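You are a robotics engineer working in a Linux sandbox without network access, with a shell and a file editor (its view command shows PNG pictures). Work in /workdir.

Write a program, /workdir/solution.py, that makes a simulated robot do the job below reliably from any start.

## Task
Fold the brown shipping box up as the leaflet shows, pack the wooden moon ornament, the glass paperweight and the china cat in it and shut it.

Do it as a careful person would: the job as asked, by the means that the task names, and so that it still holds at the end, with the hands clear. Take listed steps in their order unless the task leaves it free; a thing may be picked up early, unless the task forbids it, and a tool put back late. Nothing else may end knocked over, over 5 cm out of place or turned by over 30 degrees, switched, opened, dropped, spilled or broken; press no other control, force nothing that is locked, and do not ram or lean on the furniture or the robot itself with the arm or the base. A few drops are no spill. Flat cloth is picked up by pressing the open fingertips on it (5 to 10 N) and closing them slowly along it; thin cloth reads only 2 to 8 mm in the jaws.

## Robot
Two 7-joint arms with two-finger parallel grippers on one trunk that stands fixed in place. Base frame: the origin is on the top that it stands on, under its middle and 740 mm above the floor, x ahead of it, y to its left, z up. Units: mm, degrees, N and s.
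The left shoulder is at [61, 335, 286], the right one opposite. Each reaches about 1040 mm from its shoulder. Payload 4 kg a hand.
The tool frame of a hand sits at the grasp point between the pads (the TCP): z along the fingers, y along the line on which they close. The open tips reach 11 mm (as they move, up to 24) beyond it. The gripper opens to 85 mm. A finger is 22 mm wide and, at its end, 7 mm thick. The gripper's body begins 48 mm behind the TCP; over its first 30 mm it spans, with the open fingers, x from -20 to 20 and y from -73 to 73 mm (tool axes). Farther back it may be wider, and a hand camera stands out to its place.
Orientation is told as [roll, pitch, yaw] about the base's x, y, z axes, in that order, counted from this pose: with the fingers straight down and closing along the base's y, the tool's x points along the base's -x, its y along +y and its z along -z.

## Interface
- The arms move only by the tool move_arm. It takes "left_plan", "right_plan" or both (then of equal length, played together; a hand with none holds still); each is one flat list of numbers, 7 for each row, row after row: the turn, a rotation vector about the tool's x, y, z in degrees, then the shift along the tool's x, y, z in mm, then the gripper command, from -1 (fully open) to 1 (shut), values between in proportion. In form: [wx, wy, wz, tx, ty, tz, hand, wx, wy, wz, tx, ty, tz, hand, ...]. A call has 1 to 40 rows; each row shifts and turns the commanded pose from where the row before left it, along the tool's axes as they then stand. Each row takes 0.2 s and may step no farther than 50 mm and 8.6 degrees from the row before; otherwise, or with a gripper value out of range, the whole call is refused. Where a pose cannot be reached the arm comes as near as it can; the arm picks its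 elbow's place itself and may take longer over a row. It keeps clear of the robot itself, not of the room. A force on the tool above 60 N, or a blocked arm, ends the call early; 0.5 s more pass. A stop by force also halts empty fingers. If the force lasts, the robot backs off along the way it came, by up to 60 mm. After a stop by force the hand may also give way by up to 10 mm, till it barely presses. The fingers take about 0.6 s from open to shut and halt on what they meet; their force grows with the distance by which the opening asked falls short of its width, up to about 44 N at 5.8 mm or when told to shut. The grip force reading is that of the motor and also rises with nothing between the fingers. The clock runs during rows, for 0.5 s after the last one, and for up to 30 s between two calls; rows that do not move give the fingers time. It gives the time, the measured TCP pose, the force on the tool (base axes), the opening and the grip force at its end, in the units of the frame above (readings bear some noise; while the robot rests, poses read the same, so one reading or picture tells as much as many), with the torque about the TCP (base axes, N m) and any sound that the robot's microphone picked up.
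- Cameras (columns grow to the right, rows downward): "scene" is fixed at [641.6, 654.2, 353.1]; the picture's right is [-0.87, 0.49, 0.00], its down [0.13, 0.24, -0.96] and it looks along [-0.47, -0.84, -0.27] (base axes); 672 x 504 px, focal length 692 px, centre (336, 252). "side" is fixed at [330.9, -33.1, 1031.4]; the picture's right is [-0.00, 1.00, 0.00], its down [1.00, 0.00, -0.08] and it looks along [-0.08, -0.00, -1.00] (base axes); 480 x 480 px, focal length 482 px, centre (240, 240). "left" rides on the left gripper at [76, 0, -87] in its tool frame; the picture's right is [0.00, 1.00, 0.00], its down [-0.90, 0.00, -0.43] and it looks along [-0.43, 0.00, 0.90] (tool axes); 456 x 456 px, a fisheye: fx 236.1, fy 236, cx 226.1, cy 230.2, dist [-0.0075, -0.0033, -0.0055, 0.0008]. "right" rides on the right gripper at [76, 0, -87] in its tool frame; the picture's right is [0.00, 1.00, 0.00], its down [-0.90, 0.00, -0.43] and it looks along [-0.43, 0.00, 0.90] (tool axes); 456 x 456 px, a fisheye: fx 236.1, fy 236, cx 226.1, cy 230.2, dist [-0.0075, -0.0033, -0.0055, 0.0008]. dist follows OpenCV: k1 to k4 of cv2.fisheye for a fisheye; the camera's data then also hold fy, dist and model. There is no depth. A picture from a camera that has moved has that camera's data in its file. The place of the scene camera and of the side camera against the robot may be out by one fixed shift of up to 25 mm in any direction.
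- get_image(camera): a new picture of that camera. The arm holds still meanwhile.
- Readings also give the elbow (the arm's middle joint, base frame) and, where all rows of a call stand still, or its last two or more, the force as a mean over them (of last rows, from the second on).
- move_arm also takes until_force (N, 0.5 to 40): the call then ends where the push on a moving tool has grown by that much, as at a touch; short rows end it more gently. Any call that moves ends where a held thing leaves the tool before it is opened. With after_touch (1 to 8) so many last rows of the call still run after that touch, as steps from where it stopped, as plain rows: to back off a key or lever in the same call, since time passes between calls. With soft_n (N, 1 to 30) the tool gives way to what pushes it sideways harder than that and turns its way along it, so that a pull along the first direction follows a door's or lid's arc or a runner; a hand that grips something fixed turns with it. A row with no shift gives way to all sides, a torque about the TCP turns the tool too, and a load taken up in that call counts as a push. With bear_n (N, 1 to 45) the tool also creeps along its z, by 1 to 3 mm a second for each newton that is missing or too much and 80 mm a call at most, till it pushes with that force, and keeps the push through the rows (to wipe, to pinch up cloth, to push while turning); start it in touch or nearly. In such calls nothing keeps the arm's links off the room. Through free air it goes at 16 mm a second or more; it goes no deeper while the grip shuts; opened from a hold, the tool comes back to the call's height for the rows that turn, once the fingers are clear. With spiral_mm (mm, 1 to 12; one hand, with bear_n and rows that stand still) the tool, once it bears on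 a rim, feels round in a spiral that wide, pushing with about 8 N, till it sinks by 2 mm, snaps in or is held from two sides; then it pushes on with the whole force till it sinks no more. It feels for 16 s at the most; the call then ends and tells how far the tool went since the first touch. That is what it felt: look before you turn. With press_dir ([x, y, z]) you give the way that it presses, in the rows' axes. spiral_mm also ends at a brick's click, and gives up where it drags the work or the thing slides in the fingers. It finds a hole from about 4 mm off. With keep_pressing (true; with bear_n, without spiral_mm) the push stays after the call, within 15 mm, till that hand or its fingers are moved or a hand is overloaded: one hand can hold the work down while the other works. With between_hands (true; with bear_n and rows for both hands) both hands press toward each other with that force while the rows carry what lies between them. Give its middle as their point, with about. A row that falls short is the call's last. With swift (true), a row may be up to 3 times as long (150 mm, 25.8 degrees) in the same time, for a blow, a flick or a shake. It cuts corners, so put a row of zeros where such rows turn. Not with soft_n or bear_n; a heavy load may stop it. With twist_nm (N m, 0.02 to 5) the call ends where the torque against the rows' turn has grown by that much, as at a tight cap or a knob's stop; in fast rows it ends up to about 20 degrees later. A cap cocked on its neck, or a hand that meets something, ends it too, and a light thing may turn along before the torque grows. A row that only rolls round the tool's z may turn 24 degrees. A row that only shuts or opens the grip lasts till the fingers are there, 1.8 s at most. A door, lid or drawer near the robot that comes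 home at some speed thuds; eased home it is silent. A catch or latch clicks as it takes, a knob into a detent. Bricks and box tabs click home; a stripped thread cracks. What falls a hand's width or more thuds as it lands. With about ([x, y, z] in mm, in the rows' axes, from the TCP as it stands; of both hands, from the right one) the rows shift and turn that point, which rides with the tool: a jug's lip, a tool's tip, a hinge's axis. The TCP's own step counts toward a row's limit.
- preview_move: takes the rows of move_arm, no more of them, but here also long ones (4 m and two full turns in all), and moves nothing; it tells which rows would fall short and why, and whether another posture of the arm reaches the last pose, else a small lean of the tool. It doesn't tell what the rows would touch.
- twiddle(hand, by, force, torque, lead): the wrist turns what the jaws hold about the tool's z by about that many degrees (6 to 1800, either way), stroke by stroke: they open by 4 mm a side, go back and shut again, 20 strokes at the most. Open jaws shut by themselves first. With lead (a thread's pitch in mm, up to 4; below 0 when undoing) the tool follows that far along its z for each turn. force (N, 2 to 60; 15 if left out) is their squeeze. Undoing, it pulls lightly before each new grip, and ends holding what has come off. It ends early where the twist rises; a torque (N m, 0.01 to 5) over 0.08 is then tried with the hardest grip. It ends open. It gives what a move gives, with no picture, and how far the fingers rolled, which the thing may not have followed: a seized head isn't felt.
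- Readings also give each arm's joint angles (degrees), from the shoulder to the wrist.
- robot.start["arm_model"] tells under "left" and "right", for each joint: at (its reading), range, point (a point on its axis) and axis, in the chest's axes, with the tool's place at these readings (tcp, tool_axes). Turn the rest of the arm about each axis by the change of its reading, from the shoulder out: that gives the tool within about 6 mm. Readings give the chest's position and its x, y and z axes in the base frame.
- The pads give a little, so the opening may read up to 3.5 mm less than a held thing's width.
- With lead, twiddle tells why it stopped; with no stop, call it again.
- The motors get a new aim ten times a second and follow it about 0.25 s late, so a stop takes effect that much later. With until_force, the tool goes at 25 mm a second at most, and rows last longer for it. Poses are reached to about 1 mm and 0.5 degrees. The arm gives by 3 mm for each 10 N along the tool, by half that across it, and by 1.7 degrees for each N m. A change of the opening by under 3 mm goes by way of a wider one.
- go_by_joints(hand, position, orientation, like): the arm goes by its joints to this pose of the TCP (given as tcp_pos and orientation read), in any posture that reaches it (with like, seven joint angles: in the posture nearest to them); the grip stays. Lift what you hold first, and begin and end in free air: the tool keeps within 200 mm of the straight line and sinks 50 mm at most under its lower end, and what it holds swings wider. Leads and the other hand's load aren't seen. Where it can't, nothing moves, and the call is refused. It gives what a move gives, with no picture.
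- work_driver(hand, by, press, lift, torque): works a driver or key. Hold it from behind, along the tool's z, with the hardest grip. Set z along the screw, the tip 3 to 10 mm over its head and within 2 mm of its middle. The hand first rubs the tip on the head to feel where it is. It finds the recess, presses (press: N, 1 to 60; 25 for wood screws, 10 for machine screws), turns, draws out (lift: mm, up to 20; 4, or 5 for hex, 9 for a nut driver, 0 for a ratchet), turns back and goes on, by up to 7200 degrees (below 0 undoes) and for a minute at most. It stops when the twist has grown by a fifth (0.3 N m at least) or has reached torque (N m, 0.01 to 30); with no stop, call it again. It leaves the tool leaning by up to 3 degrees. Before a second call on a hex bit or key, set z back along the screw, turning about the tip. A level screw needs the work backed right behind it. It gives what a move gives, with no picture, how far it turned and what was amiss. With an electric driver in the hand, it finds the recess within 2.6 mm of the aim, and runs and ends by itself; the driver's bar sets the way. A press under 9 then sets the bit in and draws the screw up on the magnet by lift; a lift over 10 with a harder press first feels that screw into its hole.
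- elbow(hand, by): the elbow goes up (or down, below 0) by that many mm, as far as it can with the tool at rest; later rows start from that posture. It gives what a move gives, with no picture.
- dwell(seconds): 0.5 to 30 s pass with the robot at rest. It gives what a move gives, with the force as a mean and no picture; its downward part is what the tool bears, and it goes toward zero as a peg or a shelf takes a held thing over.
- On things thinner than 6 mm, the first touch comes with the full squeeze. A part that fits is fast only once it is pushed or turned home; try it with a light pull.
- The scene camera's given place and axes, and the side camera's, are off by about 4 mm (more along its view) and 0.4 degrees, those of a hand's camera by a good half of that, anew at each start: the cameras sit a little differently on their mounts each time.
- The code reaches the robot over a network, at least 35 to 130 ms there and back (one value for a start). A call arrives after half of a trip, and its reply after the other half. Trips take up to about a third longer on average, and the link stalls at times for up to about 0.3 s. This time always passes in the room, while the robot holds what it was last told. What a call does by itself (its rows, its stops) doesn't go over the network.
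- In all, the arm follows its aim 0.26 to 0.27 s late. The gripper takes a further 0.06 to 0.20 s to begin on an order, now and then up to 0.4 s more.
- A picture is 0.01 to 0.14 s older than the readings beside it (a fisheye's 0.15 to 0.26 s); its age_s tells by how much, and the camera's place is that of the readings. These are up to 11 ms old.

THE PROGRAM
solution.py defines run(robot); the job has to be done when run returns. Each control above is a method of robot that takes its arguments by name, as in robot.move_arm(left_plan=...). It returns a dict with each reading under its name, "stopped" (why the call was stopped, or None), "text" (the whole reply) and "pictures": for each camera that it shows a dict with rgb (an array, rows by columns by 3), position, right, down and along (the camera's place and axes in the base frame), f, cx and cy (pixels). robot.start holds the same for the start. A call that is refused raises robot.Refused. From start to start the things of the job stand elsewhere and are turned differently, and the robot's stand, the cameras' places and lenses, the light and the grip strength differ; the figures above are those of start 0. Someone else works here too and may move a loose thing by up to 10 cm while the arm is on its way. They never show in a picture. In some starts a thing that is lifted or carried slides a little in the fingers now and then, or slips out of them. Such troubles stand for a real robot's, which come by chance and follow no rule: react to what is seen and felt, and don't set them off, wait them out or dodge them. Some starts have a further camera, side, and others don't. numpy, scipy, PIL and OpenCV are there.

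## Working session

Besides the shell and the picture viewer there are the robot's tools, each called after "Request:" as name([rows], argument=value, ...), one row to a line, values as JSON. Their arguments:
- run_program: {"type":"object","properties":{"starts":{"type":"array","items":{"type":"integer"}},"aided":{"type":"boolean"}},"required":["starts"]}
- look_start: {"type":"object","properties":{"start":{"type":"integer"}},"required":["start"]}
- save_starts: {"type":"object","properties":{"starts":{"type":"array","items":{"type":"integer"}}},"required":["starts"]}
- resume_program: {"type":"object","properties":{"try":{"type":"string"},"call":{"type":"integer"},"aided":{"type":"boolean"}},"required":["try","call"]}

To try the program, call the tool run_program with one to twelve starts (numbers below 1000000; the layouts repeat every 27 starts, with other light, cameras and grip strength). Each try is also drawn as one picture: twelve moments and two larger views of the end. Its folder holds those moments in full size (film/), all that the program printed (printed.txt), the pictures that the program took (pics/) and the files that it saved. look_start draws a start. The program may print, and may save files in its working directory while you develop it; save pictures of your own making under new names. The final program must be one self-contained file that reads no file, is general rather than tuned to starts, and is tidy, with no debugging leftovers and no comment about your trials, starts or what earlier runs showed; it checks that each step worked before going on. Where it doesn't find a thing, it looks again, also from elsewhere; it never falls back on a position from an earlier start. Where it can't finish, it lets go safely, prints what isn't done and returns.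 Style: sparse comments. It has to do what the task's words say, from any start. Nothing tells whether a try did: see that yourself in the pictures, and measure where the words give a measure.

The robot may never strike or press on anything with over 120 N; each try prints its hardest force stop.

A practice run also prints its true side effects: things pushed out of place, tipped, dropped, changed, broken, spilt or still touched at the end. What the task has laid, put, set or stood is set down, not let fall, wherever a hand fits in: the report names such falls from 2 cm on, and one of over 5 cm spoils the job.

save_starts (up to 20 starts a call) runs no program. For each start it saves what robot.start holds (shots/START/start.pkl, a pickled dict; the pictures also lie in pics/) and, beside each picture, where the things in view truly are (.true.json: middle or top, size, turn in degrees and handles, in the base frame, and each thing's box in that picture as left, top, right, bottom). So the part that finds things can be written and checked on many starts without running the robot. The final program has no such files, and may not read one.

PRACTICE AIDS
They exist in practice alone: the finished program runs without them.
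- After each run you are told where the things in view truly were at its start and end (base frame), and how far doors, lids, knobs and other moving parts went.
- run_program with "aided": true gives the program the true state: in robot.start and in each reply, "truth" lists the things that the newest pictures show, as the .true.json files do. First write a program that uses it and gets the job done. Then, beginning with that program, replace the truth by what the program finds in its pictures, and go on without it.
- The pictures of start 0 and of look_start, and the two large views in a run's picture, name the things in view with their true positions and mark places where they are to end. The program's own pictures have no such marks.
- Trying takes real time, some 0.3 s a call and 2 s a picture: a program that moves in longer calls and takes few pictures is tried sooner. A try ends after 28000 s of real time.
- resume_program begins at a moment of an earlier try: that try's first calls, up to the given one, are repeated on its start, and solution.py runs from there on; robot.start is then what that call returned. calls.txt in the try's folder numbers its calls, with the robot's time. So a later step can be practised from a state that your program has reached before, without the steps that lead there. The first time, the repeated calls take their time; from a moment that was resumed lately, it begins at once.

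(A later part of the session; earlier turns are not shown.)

```bash
cd /workdir; cat src/e_robot.py src/h_job.py
```

```text
# Moving and feeling

def shortfalls(reply):
    """The rows that a reply says fall short, and by how much (a degree counts as 2 mm)."""
    found = re.findall(r'row (\d+):.*?short by ([\d.]+) mm and ([\d.]+) degrees', reply['text'])
    return [(int(row), max(float(mm), 2 * float(degrees))) for row, mm, degrees in found]


class Arm:
    """One arm's readings, and the pose and opening that it was last told."""

    def __init__(self, name, side, reply):
        self.name, self.side, self.camera = name, side, Camera()
        self.read(reply)
        self.aim, self.opening = self.pose, min(self.gap, WIDE)
        self.pressing = self.carrying = False
        self.source = None

    def read(self, reply):
        def reading(key):
            return np.array(reply[f'{self.name}_{key}'], float)

        axes = Rotation.from_euler('xyz', reading('orientation'), degrees=True).as_matrix() * (-1, 1, -1)
        self.pose, self.elbow, self.gap = (reading('tcp_pos'), axes), reading('elbow'), float(reading('finger_gap'))
        self.joints = reading('joint angles')
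        self.force = reading('mean force' if f'{self.name}_mean force' in reply else 'contact_force')

    @property
    def lag(self):
        return self.pose[0] - self.aim[0]

    def spheres(self):
        return arm_at(self.side, *self.pose, self.gap, self.elbow)[:2]

    def rows(self, path):
        rows = []
        for (p, axes), (q, turned) in zip([self.aim] + path, path):
            rows += [*twist(axes, turned), *(axes.T @ (q - p)), 1 - 2 * self.opening / WIDE]
        return [float(value) for value in rows]


class Hands:
    """The robot's controls, in terms of poses in the base frame."""

    def __init__(self, robot):
        self.robot, self.clicks = robot, 0
        self.arms = {1: Arm('left', 1, robot.start), -1: Arm('right', -1, robot.start)}

    def call(self, control, **arguments):
        try:
            reply = getattr(self.robot, control)(**arguments)
        except self.robot.Refused as refusal:
            raise Trouble(f'a call was refused ({refusal})') from refusal
        if 'left_tcp_pos' in reply:
            for arm in self.arms.values():
                arm.read(reply)
        self.clicks += sum(line.count('click') for line in reply['text'].split('\n') if line.startswith('heard'))
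        return reply

    def play(self, paths, rest=2, **options):
        """Plays the arms' paths together. Returns whether a touch that was asked for ended them."""
        count = max(map(len, paths.values())) + rest
        paths = {arm: path + path[-1:] * (count - len(path)) for arm, path in paths.items()}
        reply = self.call('move_arm', **{arm.name + '_plan': arm.rows(path[:40]) for arm, path in paths.items()}, **options)
        stop, short = reply['stopped'], shortfalls(reply)
        for arm, path in paths.items():
            arm.aim = arm.pose if stop or short else path[:40][-1]
        if stop and 'changed by as much' in stop:
            return True
        if stop and ('held thing left' not in stop or any(arm.carrying for arm in paths)):
            raise Trouble(stop)
        if any(miss > 12 for _, miss in short):
            raise Trouble('a pose was out of reach')
        done = int(re.search(r'row (\d+)', stop)[1]) if stop else min((row for row, _ in short), default=40)
        return done < count and self.play({arm: between(arm.aim, path[done:]) for arm, path in paths.items()}, 0, **options)

    def move(self, arm, *poses, step=45, spin=8, **options):
        return self.play({arm: between(arm.aim, poses, step, spin)}, **options)

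    def dwell(self, seconds):
        self.call('dwell', seconds=seconds)

    def grip(self, arm, opening):
        arm.opening = opening
        self.play({arm: [arm.aim]}, rest=3)

    def touch(self, arm, pose, above=9, below=7, force=3):
        """Lowers the hand onto what is expected at pose. Returns how far above that it touched."""
        self.move(arm, shifted(pose, (above + 14) * UP), shifted(pose, above * UP), step=30, rest=1)
        if not self.move(arm, shifted(pose, -below * UP), step=3, until_force=force):
            raise Trouble('the hand felt nothing where it should have')
        return arm.pose[0][2] - pose[0][2]

    def press(self, arm, force, path=None):
        """Bears down, along a path if one is given, and keeps the push."""
        arm.pressing = True
        self.play({arm: path or [arm.aim] * 2}, bear_n=force, keep_pressing=True,
                  press_dir=[float(value) for value in -arm.aim[1][2]])

    def lift(self, arm, height, aside=0):
        if arm.pressing:
            self.move(arm, shifted(arm.aim, 40 * UP), step=20)
            arm.aim, arm.pressing = arm.pose, False
        if tip_of(arm.aim)[2] < height - 1:
            self.move(arm, shifted(raised_to(arm.aim, height), aside), step=35)

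    def reaches(self, paths):
        """Whether the robot's own check lets the arms follow these paths."""
        count = max(map(len, paths.values()))
        picks = np.linspace(0, count - 1, min(count, 40)).round().astype(int)
        plans = {arm.name + '_plan': arm.rows([path[min(k, len(path) - 1)] for k in picks]) for arm, path in paths.items()}
        return all(miss < 8 for _, miss in shortfalls(self.call('preview_move', **plans)))

    def raise_elbow(self, arm):
        """The elbow swings aside as the arm travels, but the plans count on it being at its highest."""
        p, axes = arm.aim
        if not arm.pressing and tip_of(arm.aim)[2] > 55 and (
                norm(elbow_of(arm_at(arm.side, p, axes, 0)[0]) - arm.elbow) > 22 or abs(arm.joints[2]) > 15):
            with suppress(Trouble):
                self.call('go_by_joints', hand=arm.name, position=p.tolist(), like=upright_posture(arm.side, arm.aim).tolist(),
                          orientation=Rotation.from_matrix(axes * (-1, 1, -1)).as_euler('xyz', degrees=True).tolist())
            if norm(arm.lag) + norm(twist(arm.pose[1], axes)) > 6:
                arm.aim = arm.pose

    def look(self, *arms):
        views = []
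        for arm in arms or self.arms.values():
            picture = self.call('get_image', camera=arm.name)['pictures'][arm.name]
            own, other = (np.column_stack(self.arms[side].spheres()) for side in (arm.side, -arm.side))
            views.append(View(picture, arm.camera, np.vstack([TRUNK, other, own[[0, 5, -3, -2, -1]]])))
        return views
class Slide(Step):
    """Slides the box through these places: by a standing wall, or else by pressing on the flat blank."""

    def __init__(self, box, places):
        self.box, self.places = box, places
        walls = {(s * (99 + 35 * cosd(box.angles['side' + tag])), y): abs(y) / 30 for s, tag in ((1, '+'), (-1, '-'))
                 for y in (0, 35, -35) if 68 < box.angles['side' + tag] < 112}
        if box.angles['inner'] > 80:
            walls |= {(x, -73): abs(x) / 40 for x in (0, 50, -50)}
        self.pinch, self.gap = bool(walls), 28 if walls else WIDE
        ways = styles(spot=walls or {(0, 0): .5, (0, 50): 0, (0, -50): 1, (0, 190): 3},
                      turn=any_yaw(180 if walls else 90), lean=tilts(15, 30, 42))
        self.work = Role(ways, self.path, gap=self.gap, with_box=False, bears=not walls)

    def poses(self, way, places):
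        yaw = way.turn + 90 * (self.pinch and way.spot[1] != -73)
        z, end = (33 + abs(way.lean) / 7, TIP) if self.pinch else (3 + abs(way.lean) / 5.5, OPEN_TIP)
        pose = reach_to((*way.spot, z), yaw, toward(yaw, way.lean), end=end)
        return [Frame(*place).pose(pose) for place in places]

    def path(self, way):
        poses = self.poses(way, [*self.places[:-1:2], self.places[-1]])
        return [raised_to(poses[0], HOVER), *poses, raised_to(poses[-1], HOVER)]

    def motion(self, job, arm, way):
        start, *path = self.poses(way, [job.box.place, *self.places[1:]])
        if self.pinch:
            job.move(arm, raised_to(start, 62), step=25, rest=1)
            if job.move(arm, start, step=5, until_force=5):
                raise Trouble('a finger came down on the wall')
            job.grip(arm, 0)
            if arm.gap > 1:
                job.move(arm, *path, step=15, spin=5.1)
                job.box = job.box.moved(self.places[-1])
            job.grip(arm, self.gap)
        else:
            job.touch(arm, start)
            job.press(arm, 7)
            job.press(arm, 7, between(arm.aim, [shifted(arm.aim, pose[0] - start[0]) for pose in path], 15))
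            job.box = job.box.moved((*self.places[-1, :2], job.box.yaw))


# The job

class Job(Hands):
    """Keeps track of the room, the box and the ornaments, and sees the steps through."""

    def __init__(self, robot):
        super().__init__(robot)
        self.room, self.ornaments, self.views = Room(), ornaments(), []
        self.box = self.former = self.outlook = None

    def note(self, *a, **k):
        pass

    def play(self, paths, rest=2, **options):
        """Stops on the way to raise an elbow that would otherwise swing against something."""
        for arm, path in paths.items():
            elbows, tops = elbows_along(arm.side, arm.joints, path), elbow_of(arm_at(arm.side, *stacked(path), 0)[0])
            risky = np.flatnonzero(((self.room.from_things(elbows) < 62) & (norm(elbows - tops) > 35))[1:]) + 1
            if len(risky):
                self.note('swing', arm=arm.name, row=risky[0], of=len(path), off=norm(elbows - tops).max())
                if self.play({each: poses[:risky[0]] for each, poses in paths.items()}, 0, **options):
                    return True
                with suppress(Trouble):
                    self.call('elbow', hand=arm.name, by=100)
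                return self.play({each: poses[risky[0]:] or poses[-1:] for each, poses in paths.items()}, rest, **options)
        return super().play(paths, rest, **options)

    def travel(self, goals):
        """Takes the hands to these poses by free ways, parking them first if they are in each other's way."""
        legs = [(arm, pose) for arm, pose in goals.items() if norm(pose[0] - arm.aim[0]) + norm(twist(pose[1], arm.aim[1])) > 2]
        for arm in self.arms.values():
            self.raise_elbow(arm)
        if not legs:
            return
        idle = [arm for arm in self.arms.values() if not arm.pressing and not arm.carrying]
        asides = [[(arm, spot)] for arm in idle for spot in parking(arm.side)]
        asides += [[(arm, parking(arm.side)[k]) for arm in arms] for k in (1, 0, 2) for arms in (idle, idle[::-1])]
        orders = [legs, legs[::-1]][:len(legs)] + [aside + sorted(goals.items(), key=lambda leg: leg[0] is aside[0][0]) for aside in asides if aside]
        for order in orders:
            paths = self.routes(order, len(goals) == 2)
            if paths and self.follow(paths):
                return
        raise Trouble('there is no free way for the hands')

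    def routes(self, legs, paired):
        """The paths for these moves, one after another. Hands that are meant to work together may end up close."""
        poses, spheres = {arm: arm.aim for arm in self.arms.values()}, {arm: arm.spheres() for arm in self.arms.values()}
        card, paths = self.box.raised() if self.box else (), []
        for k, (arm, pose) in enumerate(legs, 1):
            gap, other = arm.gap if arm.carrying else max(arm.opening, arm.gap), spheres[self.arms[-arm.side]]
            margin, *there = self.room.margin(arm.side, *pose, gap)
            if margin < LEAST - 6 or arms_apart(*there, *other) < (LEAST - 6 if paired and k == len(legs) else 12):
                return None
            paths.append((arm, route(arm.side, poses[arm], pose, gap, self.room, card, other, arm.carrying)))
            if not paths[-1][1]:
                return None
            poses[arm], spheres[arm] = pose, there
        return paths

    def follow(self, paths):
        """Plays the paths, two of them at once where the arms stay well apart. Returns whether they could be followed."""
        if len(paths) == 2 and paths[0][0] is not paths[1][0]:
            count = max(len(path) for _, path in paths)
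            spheres = [arm_at(arm.side, *stacked(path + path[-1:] * (count - len(path))), max(arm.gap, arm.opening))[:2] for arm, path in paths]
            if arms_apart(*spheres[0], *spheres[1]).min() > 18:
                self.walk(dict(paths))
        return all(self.walk({arm: path}) for arm, path in paths)

    def walk(self, paths):
        """Uses the paths up in stretches, which are short where an elbow is near a wall. Returns whether they were in reach."""
        while paths := {arm: path for arm, path in paths.items() if path}:
            elbows = np.vstack([elbow_of(arm_at(arm.side, *stacked(path[:14]), 0)[0]) for arm, path in paths.items()])
            count = int(np.clip((self.room.from_things(elbows).min() - 65) / 8, 3, 14))
            stretches = {arm: between(arm.aim, path[:count]) for arm, path in paths.items()}
            if not self.reaches(stretches):
                return False
            self.play(stretches, rest=1)
            for arm, path in paths.items():
                del path[:count]
                self.raise_elbow(arm)
        return True

    def clear_of(self, arm, poses):
        """A parking place for the other hand that leaves this arm free at these poses."""
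        rated = PARKED[-arm.side].rate(-arm.side, None, self.room, self.arms[-arm.side])
        gaps = arms_apart(rated.centres, rated.radii, *arm_at(arm.side, *stacked(poses), WIDE)[:2]).min(1)
        return parking(-arm.side)[(np.minimum(rated.margins, gaps - 20) - rated.costs).argmax()]

    def hold(self, arm, pose, force):
        """Presses the box down and sees where that has left it."""
        if abs(self.touch(arm, self.box.pose(pose), above=12) - 1) > 8:
            raise Trouble('the holding hand met something unexpected')
        self.press(arm, force)
        if self.locate(self.look()) > 25:
            raise Trouble('the box has shifted')

    def put_down(self, arm):
        """Takes whatever a hand still carries back to where it stood, and opens."""
        if arm.carrying and arm.gap > 25:
            with suppress(Trouble):
                self.travel({arm: arm.source})
            self.move(arm, shifted(arm.aim, (2 - tip_of(arm.aim)[2]) * UP), step=5, until_force=3)
        arm.carrying = False
        self.grip(arm, min(arm.gap + 14, WIDE))

    def views_from(self, arm, pose):
        if self.room.margin(arm.side, *pose, arm.gap)[0] > 25:
            try:
                self.travel({arm: pose})
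            except Trouble:
                return
            yield self.look(arm)

    def survey(self):
        """Finds the blank and the ornaments, learns the cameras' mounts from the blank and maps the room."""
        for arm in self.arms.values():
            arm.opening = 0
        self.play({arm: between(arm.aim, [raised_to(arm.aim, 330)]) for arm in self.arms.values()})
        views, match = [], 0
        for k, (x, y, yaw) in enumerate(((370, 200, 0), (330, 150, -90), (300, 110, -170), (430, 150, -130), (380, 290, -130))):
            if k < 3 or match < .55:
                self.travel({arm: reach_to((x, y * side, 330), yaw * side) for side, arm in self.arms.items()})
                views += self.look()
            if k >= 2 and match < .55:
                learn_colours(views[2:])
                match, self.box = find_box(views, Box(0, 0, 0))
        if match < .4:
            raise Trouble('the flat box is nowhere in sight')
        learn_colours(views, self.box)
        self.box = fit_box(views, self.box, {}, calibrate=True)[0]
        self.take_stock(views)
        side = 1 if cosd(self.box.yaw) > 0 else -1
        for x, y, yaw in ((370, 420, -90), (130, 660, 0)):
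            views += next(self.views_from(self.arms[side], reach_to((x, y * side, 330), yaw * side)), [])
        self.box = fit_box(views, self.box, {}, calibrate=True, reaches=(5, 4))[0]
        self.take_stock(views)

    def take_stock(self, views):
        for ornament in self.ornaments:
            match, place = find_ornament(views, ornament, self.box, self.off_the_card)
            ornament.place = fit_ornament(views, ornament, place)[1] if match > .25 else None
        self.room.map(views, self.box, [ornament.place.origin for ornament in self.ornaments if ornament.place])

    def off_the_card(self, points):
        return np.abs((self.box.local(points)[..., :2] - (0, 65)) / (130, 230)).max(-1) > 1

    def update_room(self, but=None):
        self.room.set_loose([ornament.place.origin for ornament in self.ornaments
                             if ornament.place and not ornament.packed_at and ornament is not but])

    def sight(self, ornament, views):
        """Updates an ornament's place from views that should show it; it may have been moved or dropped."""
        last = ornament.place
        share, ornament.place = fit_ornament(views, ornament, last)
        if share < .55:
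            match, place = find_ornament(views, ornament, self.box, lambda points: norm(points - last.origin) < 170)
            share, ornament.place = fit_ornament(views, ornament, place) if match > .2 else (0, None)
        self.note('sight', name=ornament.name, share=share, place=ornament.place)
        if share < .4:
            ornament.place = None
        return ornament.place

    def search(self, ornament):
        for (x, y, yaw), side in product(((330, 150, -90), (300, 110, -170), (370, 420, -90), (130, 660, 0), (370, 420, 170)), self.arms):
            for views in self.views_from(self.arms[side], reach_to((x, y * side, 330), yaw * side)):
                match, place = find_ornament(views, ornament, self.box)
                if match > .4:
                    ornament.place = fit_ornament(views, ornament, place)[1]
                    return ornament.place
        raise Trouble(f'the {ornament.name} is nowhere in sight')

    def locate(self, views, far=False):
        """Fits the box to new views. Returns how far it is from where it was thought to be."""
        before, self.former, self.views = self.box, self.box.place, views
        loose = {name: 5 for name, angle in before.angles.items() if abs(angle) > 3}
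        box, share = fit_box(views, before, loose)
        if share < .5 or far:
            other, better = fit_box(views, find_box(views, before, before.yaw + np.arange(-36, 37, 3))[1], loose)
            box, share = (other, better) if better > share + .05 else (box, share)
        self.note('locate', box=box, share=share)
        if share < .25:
            raise Trouble('the box is not where it was')
        self.box = box
        return norm((box.place - before.place) * (1, 1, 2))

    def choose(self, options):
        """Which of these sets of crease angles the last views agree with best. The box takes it on.

        A fit of the wrong shape pulls the place off, so the place before the last fit is tried too.
        """
        boxes = [self.box.folded(angles).moved(place) for angles in options for place in (self.box.place, self.former)]
        scores = [sum(view.agreement(box) for view in self.views)
                  - sum(abs(angle - self.box.angles[name]) for name, angle in box.angles.items()) for box in boxes]
        self.note('choose', scores=np.array(scores) - max(scores))
        self.box = boxes[np.argmax(scores)]
        self.locate(self.views)
        return np.argmax(scores) // 2

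    def measure(self, panel, angles):
        self.choose([{panel: angle} for angle in (self.box.angles[panel], *angles)])
        return self.box.angles[panel]

    def begin(self, plan, work, help, opening):
        """Brings the hands to where their courses start. Returns whether the arms can follow these."""
        worker, helper = self.arms[plan.side], self.arms[-plan.side]
        courses = {helper: help or [parking(-plan.side)[plan.help.spot]], worker: work}
        worker.opening, helper.opening = opening, 0
        self.travel({arm: course[0] for arm, course in courses.items()})
        if self.locate(self.look()) > 15:
            raise Trouble('the box was moved')
        return self.reaches({arm: between(arm.aim, course) for arm, course in courses.items()})

    def lift_hands(self, first):
        """Lets go and lifts one hand after the other, slanting away from the other arm if that is in the way."""
        for arm in self.arms.values():
            if arm.carrying or not arm.pressing and arm.gap > 1.1 * arm.opening + 1:
                self.put_down(arm)
        for side, slant in product((first, -first), (0, 45)):
            arm = self.arms[side]
            if arm.pressing or tip_of(arm.aim)[2] < HOVER - 15:
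                away = unit((arm.aim[0] - self.arms[-side].aim[0]) * (1, 1, 0))
                with suppress(Trouble):
                    self.lift(arm, HOVER, slant * away)

    def slide_toward(self, place):
        """Slides the box as far toward a place as one hand can take it in one go."""
        way = Slides(self.box, self.room).way_to(place)
        counts = () if way is None else sorted({max(2, round(len(way) * share)) for share in (1, .8, .6, .4, .2, 0)}, reverse=True)
        legs = [Slide(self.box, way[:count]) for count in counts]
        for wanted in (8, LEAST):
            for slide in legs:
                plan = arrange(slide, self.box, self.room, self.arms)
                if plan.margin > wanted and self.begin(plan, slide.path(plan.work), [], slide.gap):
                    self.note('slide', place=place, stop=slide.places[-1], plan=plan)
                    slide.motion(self, self.arms[plan.side], plan.work)
                    self.lift(self.arms[plan.side], HOVER + 50)
                    self.locate(self.look(), far=True)
                    return True
        return False

    def spare_spot(self, ornament):
        """A free spot within easy reach, as far from the middle of the table as it needs to be."""
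        spots = vec(*product(range(int(self.room.rear) + 70, int(self.room.front) - 70, 30), range(-720, 721, 30), [8]))
        place = ornament.place or self.search(ornament)
        self.update_room(ornament)
        free = np.minimum(self.room.distance(spots), cKDTree(self.box.cloud()).query(spots)[0])
        reach = np.max([self.room.margin(side, *stacked([reach_to(spot, yaw) for spot in spots]), WIDE)[0]
                        for side in self.arms for yaw in (-90, 0, 90, 180)], 0)
        self.update_room()
        value = np.minimum(norm(spots - (200, 0, 0)), 520) - norm(spots - place.origin) / 5
        return spots[(value + 10 * (np.minimum(free, 65) + np.minimum(reach, AMPLE))).argmax(), :2]

    def take_measure(self, groups, limit):
        """Where the box can slide, and the least room that the steps will lack if the best is made of that."""
        if not self.outlook:
            for step in sum(groups, []):
                step.consider(self)
            self.outlook = Outlook(self.room)
        slides = Slides(self.box, self.room)
        cells = np.bincount(cell_of(slides.places[slides.lengths < np.inf]), minlength=len(PLACES)) > 0
        return slides, self.outlook.lack(groups, cells, limit)

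    def clear_the_way(self, groups):
        """Sets the ornaments aside if they stand where the folding needs the room."""
        near = [thing for thing in self.ornaments if thing.place and norm(thing.place.origin - 200 * X) < 440]
        if near and self.take_measure(groups, 2)[1] >= 2:
            for thing in sorted(near, key=lambda thing: -norm(thing.place.origin)):
                for _ in range(3):
                    if self.worked(lambda: SetAside(thing, self.spare_spot(thing)).attempt(self)):
                        break

    def make_room(self, groups):
        """Picks the next step, sliding the box to a better place first if it needs one."""
        def here():
            return min((self.outlook.lack_from(groups, step, self.box.place, limit), -self.outlook.prospect(step, self.box.place), k)
                       for k, step in enumerate(groups[0]))

        slides, least = self.take_measure(groups, 4 * Outlook.HOPELESS)
        limit = least + 40
        options = self.outlook.targets(groups, slides, limit)[:4] if here()[0] > least + 5 else []
        self.note('options', step=groups[0][0].name, least=least, now=here()[0], best=options[:1])
        for place, lack in options:
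            count = 0
            while here()[0] > lack + 2.5 and count < 7 and self.slide_toward(place):
                count += 1
                if norm(offset(self.box.place, place) * slides.free * (1, 1, 2)) < 6:
                    break
            if count:
                break
        return groups[0][here()[2]]

    def worked(self, action):
        """Whether an action worked. After any trouble the robot looks again."""
        try:
            return action()
        except Trouble as trouble:
            print(f'Looking again, as {trouble}.')
            self.recover()
            return False

    def advance(self, groups):
        """One go at one of the next steps, which is taken off the list if it has worked."""
        step = self.make_room(groups)
        done = self.worked(lambda: step.attempt(self))
        if done:
            groups[0].remove(step)
            groups[:] = filter(None, groups)
        elif step.set_back(self):
            groups.insert(0, [step.former])
        return done

    def work_through(self, groups):
        self.clear_the_way(groups)
        failures = Counter()
        while groups:
            step = groups[0][0]
            failures[step] += not self.worked(lambda: self.advance(groups))
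            if failures[step] == 6:
                raise Trouble('repeated tries failed')

    def withdraw(self):
        self.lift_hands(1 if self.arms[-1].pressing else -1)
        self.travel({arm: reach_to((330, 170 * side, 330), -100 * side) for side, arm in self.arms.items()})

    def recover(self):
        try:
            self.withdraw()
            self.locate(self.look(), far=True)
        except Trouble as trouble:
            print(f'While looking again: {trouble}.')


def run(robot):
    job, groups = Job(robot), None
    try:
        job.survey()
        groups = all_steps(job.ornaments)
        job.work_through(groups)
        print('The box is folded, packed and shut.')
    except Trouble as trouble:
        left = ', '.join(step.name for group in groups for step in group) if groups else 'the whole job'
        print(f'Stopped, as {trouble}. Not done: {left}.')
    try:
        job.withdraw()
    except Trouble as trouble:
        print(f'The hands could not be drawn back, as {trouble}.')
```

```bash
cd /workdir; cat src/f_plan.py
```

```text
# Planning

AMPLE, FAIR, LEAST = 20, 6, -9
BEYOND_FINGERS = np.r_[2:5, 7:17]
CELL = vec(20, 20, 10)
GRID = np.stack(np.meshgrid(np.arange(-60., 481, 20), np.arange(-520., 521, 20), np.arange(0., 360, 10), indexing='ij'), -1)
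PLACES, MOVES = GRID.reshape(-1, 3), np.r_[np.diag(CELL), -np.diag(CELL)]


def cell_of(places):
    index = np.rint((places - PLACES[0]) / CELL).astype(int)
    return np.ravel_multi_index(np.moveaxis(index, -1, 0), GRID.shape[:3], mode=('clip', 'clip', 'wrap'))


def on_grid(place):
    return (PLACES[0, :2] <= place[:2]).all() and (place[:2] <= PLACES[-1, :2]).all()


def styles(**choices):
    """All combinations of the choices, each of which maps its values to what they cost."""
    return [SimpleNamespace(**dict(zip(choices, values)), cost=sum(choices[key][v] for key, v in zip(choices, values)))
            for values in product(*choices.values())]


def leans(*sizes):
    return {(0, 0): 0} | {tuple(toward(angle, size)): size * size / 200 for size in sizes for angle in range(0, 360, 45)}


def tilts(*sizes):
    return {0: 0} | {sign * size: size * size / 90 for size in sizes for sign in (1, -1)}


def any_yaw(spacing):
    return dict.fromkeys(range(0, 360, spacing), 0)


class Role:
    """The ways that one hand may take its part in a step, each as key poses in the box's frame."""

    def __init__(self, ways, path, card=(), gap=0, with_box=True, bears=False):
        p, axes = stacked([stacked(path(way)) for way in ways])
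        centres, radii = hand_at(p, axes, gap)
        near = np.arange(len(radii)) if bears else BEYOND_FINGERS
        clear = np.full(len(ways), 99.)
        if len(card):
            clear = (cKDTree(card).query(centres[..., near, :])[0] - radii[near]).min((1, 2)) + 16
        keep = np.flatnonzero(clear > min(22 if bears else 14, clear.max() - 4))
        self.ways, self.p, self.axes = [ways[k] for k in keep], p[keep], axes[keep]
        self.gap, self.with_box, self.bears, self.limits = gap, with_box, bears, {1: AMPLE, -1: AMPLE}
        self.costs = np.array([way.cost for way in self.ways]) + np.maximum(AMPLE - clear[keep], 0) / 4

    def rate(self, side, box, room, arm=None):
        """Each way's margin, cost and spheres with this arm."""
        p, axes = (box.point(self.p), box.axes @ self.axes) if self.with_box else (self.p, self.axes)
        margins, centres, radii = room.margin(side, p, axes, self.gap)
        costs = self.costs
        if self.bears:
            margins = np.minimum(margins, room.on_table(tip_of((p, axes))[..., 0]) - 20)
        if arm:
            costs = costs + norm(p[:, 0] - arm.aim[0]) / 300 + np.linalg.norm(axes[:, 0] - arm.aim[1], axis=(1, 2)) / 3
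        return SimpleNamespace(margins=np.minimum(margins.min(1), self.limits[side]), costs=costs, centres=centres, radii=radii)


def parking(side):
    return [reach_to((x, side * y, 330), side * yaw) for x, y, yaw in
            ((370, 200, -60), (340, 290, -45), (370, 420, -45), (130, 660, 0), (470, 260, -90))]


PARKED = {side: Role(styles(spot=dict(enumerate([0, 0, 1, 2, 2]))), lambda way: [parking(side)[way.spot]], with_box=False)
          for side in (1, -1)}


def arrange(step, box, room, arms=None):
    """The best choice of arms and ways for a step with the box where it is."""
    best = SimpleNamespace(score=-999, margin=-999)
    for side in (1, -1):
        work = step.work.rate(side, box, room, arms and arms[side])
        if (work.margins - work.costs).max() < max(best.score, -45):
            best.score = max(best.score, min(-45, work.margins.max()) - 20)
            continue
        role = step.help or PARKED[-side]
        helper = role.rate(-side, box, room, arms and arms[-side])
        margins = np.minimum(np.minimum(work.margins[:, None], helper.margins), step.hands_apart)
        costs = work.costs[:, None] + helper.costs
        order = np.argsort(costs - margins, axis=None)[:96]
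        for batch in np.array_split(order, max(1, len(order) // 8)):
            w, h = np.unravel_index(batch, costs.shape)
            if (margins - costs)[w[0], h[0]] <= best.score:
                break
            gaps = arms_apart(work.centres[w][:, :, None], work.radii, helper.centres[h][:, None], helper.radii).min((1, 2))
            least = np.minimum(margins[w, h], gaps)
            k = (least - costs[w, h]).argmax()
            if least[k] - costs[w[k], h[k]] > best.score:
                best = SimpleNamespace(score=least[k] - costs[w[k], h[k]], margin=least[k], side=side,
                                       work=step.work.ways[w[k]], help=role.ways[h[k]])
    return best


def at_places(points, places):
    return np.swapaxes((places * (1, 1, 0))[..., None] + np.tensordot(turn(UP, places[:, 2]), points, (-1, -1)), 1, 2)


def offset(a, b):
    """From place a to place b, turning the short way round."""
    change = b - a
    return np.concatenate([change[..., :2], wrap(change[..., 2:])], -1)


def setting(step, box, room):
    """How much room the card itself has for a step, and how well the table bears it."""
    clear = room.distance(box.point(step.swept)).min(initial=99) + 2
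    return min(clear, room.on_table(box.point(step.footing)[:, 0]).min())


def leeway(patches, places, room, gaps=None):
    """How much room these parts of the card have with the box at each of these places. Flat card passes under the trunk."""
    if gaps is None:
        gaps = 2 * room.on_table(at_places(vec((0, 0, 0), (0, 70, 0)), places)[..., 0]).min(1) - 140
    for patch in patches:
        standing = patch[:, 2] > 8
        for points, field in (patch[~standing], room.from_things), (patch[standing], room.distance):
            hopeful = np.flatnonzero(gaps > -20)
            for part in np.array_split(hopeful, len(hopeful) // 8000 + 1) if len(points) and len(hopeful) else ():
                gaps[part] = np.minimum(gaps[part], field(at_places(points, places[part])).min(1))
    return gaps


class Slides:
    """The places to which the box can slide, and the ways there. Only by a standing wall can it be turned."""

    def __init__(self, box, room):
        self.box, self.patches, self.free = box, box.moved((0, 0, 0)).patches(), vec(1, 1, len(box.raised()) > 0)
        places = np.vstack([box.place, PLACES if self.free[2] else PLACES[PLACES[:, 2] == 0] + box.yaw * UP])
        gaps = leeway(self.patches, places, room)
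        self.gap = gaps[0]
        keep = self.enough(places, gaps)
        self.places, self.tree = places[keep], cKDTree(self.cells(places[keep]), boxsize=(360, 360, 36))
        links = self.tree.sparse_distance_matrix(self.tree, 1.8, output_type='coo_matrix')
        links.data = (links.data + .01) * (1 + np.maximum(24 - gaps[keep][links.col], 0) / 12)
        self.lengths, self.previous = dijkstra(links, indices=0, return_predecessors=True)

    @staticmethod
    def cells(places):
        return (places / CELL + 360) % (360, 360, 36)

    def enough(self, places, gaps):
        return gaps >= np.minimum(9, self.gap - 2 + 3 * norm(offset(self.box.place, places) / CELL))

    def nearest(self, place):
        return self.tree.query(self.cells(place))[1]

    def way_to(self, place):
        way, k = [self.box.place + (place - self.box.place) * self.free], self.nearest(place)
        while (k := self.previous[k]) > 0:
            way.append(self.places[k])
        way = np.array([self.box.place, *reversed(way)])
        way[:, 2] = np.unwrap(way[:, 2], period=360)
        return way if self.lengths[self.nearest(place)] < np.inf else None


class Outlook:
    """Rates places for the box by the steps to come, so that it isn't folded into a corner that it can't slide out of."""
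    GOOD, HOPELESS = 7, 90

    def __init__(self, room):
        self.room, self.scores, self.gaps, self.maps, self.lacks, self.finds = room, {}, {}, {}, {}, []
        self.order = np.random.default_rng(0).permutation(len(PLACES))
        self.floor = leeway(Box(0, 0, 0).patches()[:1], PLACES, room)

    def prospect(self, step, place):
        key = step, *place
        if key not in self.scores:
            box = Frame(*place)
            margin = setting(step, box, self.room)
            self.scores[key] = margin - 60 if margin < LEAST else min(margin, arrange(step, box, self.room).score)
        return self.scores[key]

    def regions(self, step, groups):
        """Numbers the regions of the grid within which the box can slide once this is done first of the steps to come.

        The second map also numbers the places at their borders.
        """
        others = tuple(other for other in groups[0] if other is not step)
        if (step, others) not in self.maps:
            free = self.floor > 11
            for patch in step.after.folded({name: other.before.angles[name] for other in others for name in other.result}).patches():
                if patch.tobytes() not in self.gaps:
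                    self.gaps[patch.tobytes()] = leeway([patch], PLACES, self.room, self.floor.copy())
                free &= self.gaps[patch.tobytes()] > 11
            free = free.reshape(GRID.shape[:3])
            labels, count = ndimage.label(np.dstack([free, free[..., :1]]), np.ones((3, 3, 3)))
            seams = np.zeros((count + 1, count + 1))
            seams[labels[..., 0], labels[..., -1]] = 1
            labels = connected_components(seams)[1][labels[..., :-1]]
            self.maps[step, others] = labels.ravel(), np.where(free, labels, ndimage.maximum_filter(labels, 3, mode='wrap')).ravel()
        return self.maps[step, others]

    def best(self, step, cells):
        """The best prospect found for a step among these places of the grid, starting from those that suit other steps."""
        found, budget = {}, 120
        for k in [k for k in self.finds[::-1] if cells[k]] + list(self.order[cells[self.order]][:1500]):
            found[k] = self.prospect(step, PLACES[k])
            budget -= 1 if found[k] > LEAST - 60 else .05
            if found[k] >= self.GOOD or budget < 0:
                break
        for seeds in 5, 4, 3, 2, 1, 1, 1:
            if max(found.values()) < self.GOOD:
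                tops = PLACES[sorted(found, key=found.get)[-seeds:]]
                found |= {k: self.prospect(step, PLACES[k]) for k in cell_of(tops[:, None] + MOVES).ravel() if cells[k]}
        top = max(found, key=found.get)
        self.finds = [k for k in self.finds if k != top] + [top] * int(found[top] > LEAST)
        return found[top]

    def want(self, score):
        return max(0, self.GOOD - score, self.GOOD - 2 * score) + self.HOPELESS * (score < LEAST)

    def lack(self, groups, cells, limit):
        """The least room that the steps will lack in all, up to a limit, with the box free to slide among these places."""
        least = limit if groups else 0
        for step in groups[0] if groups else ():
            regions = self.regions(step, groups)[1]
            sizes = np.bincount(regions[cells & (regions > 0)], minlength=1)
            for region in np.argsort(-sizes)[:3]:
                if sizes[region] and least > 1:
                    want = self.want(self.best(step, cells & (regions == region)))
                    if want < least - 1:
                        least = min(least, want + self.lack_after(groups, step, region, least - want))
        return least

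    def lack_after(self, groups, step, region, limit):
        others = tuple(other for other in groups[0] if other is not step)
        lack, bound = self.lacks.get((step, others, region), (0, 0))
        if bound <= lack < limit:
            cells = (self.regions(step, groups)[0] == region) & (region > 0)
            lack = self.lack([others] * bool(others) + groups[1:], cells, limit)
            self.lacks[step, others, region] = lack, limit
        return lack

    def lack_from(self, groups, step, place, limit):
        """What a step lacks at a place and the later ones will then lack, up to a limit."""
        want = self.want(self.prospect(step, place))
        if want < limit:
            want += self.lack_after(groups, step, self.regions(step, groups)[1][cell_of(place)], limit - want)
        return min(want, limit)

    def targets(self, groups, slides, limit):
        """Places and what is lacking from there on, best first: good for one of the next steps, and for many after it."""
        values, lacks = {}, {}

        def rate(places):
            places = np.array([place for place in places if tuple(place) not in values and on_grid(place)]).reshape(-1, 3)
            for place in places[slides.enough(places, leeway(slides.patches, places, self.room))] if len(places) else ():
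                length = slides.lengths[slides.nearest(place)]
                if length < np.inf:
                    lacks[tuple(place)] = lack = min(self.lack_from(groups, step, place, limit) for step in groups[0])
                    scores = (score for group in groups for score in sorted((self.prospect(step, place) for step in group), reverse=True))
                    least = next(scores)
                    values[tuple(place)] = 2 * min(least, 16) - 4 * lack - length
                    while least > 0 and lack < limit:
                        least = min(least, next(scores, 0))
                        values[tuple(place)] += np.clip(least, 0, 14)
            return sorted(values, key=values.get, reverse=True)

        reached = np.flatnonzero(slides.lengths < np.inf)
        order = reached[np.argsort(np.random.default_rng(0).random(len(reached)) * (slides.lengths[reached] + 6))]
        known = [place for (step, *place), score in self.scores.items() if step in groups[0] and score > LEAST]
        known = [slides.box.place + (place - slides.box.place) * slides.free for place in [*known[-150:], *PLACES[self.finds]]]
        ranked = rate([*known, *slides.places[order[:150]]])
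        for seeds, size in ((5, 1), (4, 1), (3, 1), (2, 1), (2, .5), (1, .5), (1, .25)):
            ranked = rate([seed + move * slides.free * size for seed in ranked[:seeds] for move in MOVES])
        return [(vec(*place), lacks[place]) for place in ranked]


def as_state(side, pose):
    """A pose as fingertip position, yaw and lean, with the yaw counted the way the wrist can turn."""
    yaw, lean = yaw_and_lean(pose[1])
    outward = bearing(pose[0] - WRIST * pose[1][:, 2] - SHOULDERS[side])
    return np.r_[tip_of(pose), outward + wrap(yaw - outward), lean]


def as_poses(states):
    axes = down(states[..., 3], states[..., 4:])
    return states[..., :3] - axes @ TIP, axes


def route(side, start, goal, gap, room, card, other, load=False):
    """A free way for one arm, as poses at short steps, or None. A load is kept low."""
    a, b = as_state(side, start), as_state(side, goal)
    floor, tree = min(a[2], b[2]), cKDTree(card) if len(card) else None
    pace = vec(45, 45, 40, 8, 8, 8)

    def rate(ways):
        states = (ways[:, :-1, None] + np.linspace(0, 1, 11)[:, None] * np.diff(ways, axis=1)[:, :, None]).reshape(len(ways), -1, 6)
        p, axes = as_poses(states)
        margins, centres, radii = room.margin(side, p, axes, gap)
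        margins = np.minimum(margins, arms_apart(centres, radii, *other))
        if load:
            centres, radii = np.concatenate([p[:, :, None], centres], 2), np.r_[26, radii]
            margins = np.minimum(margins, room.distance(p) - 30)
        if tree:
            margins = np.minimum(margins, (tree.query(centres[:, :, :17], distance_upper_bound=90)[0] - radii[:17]).min(-1))
        from_ends = [margins[:, k, None] - 1 + norm((states - end) / pace) * 6 for k, end in ((0, a), (-1, b))]
        wanted = np.minimum(np.minimum(*from_ends), 14 if load else 22)
        lack = np.maximum(wanted - margins, 0)
        rows = (np.abs(np.diff(ways, axis=1)) / pace).max(-1).sum(1)
        fit = (margins > np.minimum(wanted, 8) - 4).all(1)
        return rows + 2 * lack.max(1) + 3 * lack.mean(1) + 100 * ~fit + load * states[..., 2].mean(1) / 3, fit

    ways = []
    for height, bulge in product((0, 70, 130, 200, 270, 340), (None, 270, 340, 420)):
        first, last = (np.r_[end[:2], max(end[2], height), end[3:]] for end in (a, b))
        middle = (first + last) / 2
        if bulge:
            headings = [bearing(end[:3] - SHOULDERS[side]) for end in (a, b)]
            middle[:2] = SHOULDERS[side][:2] + toward(np.mean(headings), bulge)
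        ways.append([a, first, middle, last, b])
    ways, chance = np.array(ways), np.random.default_rng(0)
    costs, fit = rate(ways)
    for attempt in range(14):
        order = costs.argsort()[:6]
        ways, costs, fit = ways[order], costs[order], fit[order]
        if fit[0] and attempt >= (5 if load else 0):
            break
        tried = np.repeat(ways, 12, 0)
        tried[:, 1:-1] += chance.normal(size=(len(tried), 3, 6)) * pace * chance.uniform(.1, 1.5, (len(tried), 3, 1)) * (1, 1, 1, 2, .8, .8)
        tried[:, 1:-1, 2], tried[..., 4:] = np.maximum(tried[:, 1:-1, 2], floor), np.clip(tried[..., 4:], -50, 50)
        ways, (costs, fit) = np.vstack([ways, tried]), (np.r_[old, new] for old, new in zip((costs, fit), rate(tried)))
    if not fit[costs.argmin()]:
        return None
    way = ways[costs.argmin()]
    states = [np.linspace(u, v, int((np.abs(v - u) / pace).max()) + 2)[1:] for u, v in zip(way, way[1:]) if norm(v - u) > 1]
    return between(start, list(zip(*as_poses(np.vstack(states))))) if states else [goal]
```

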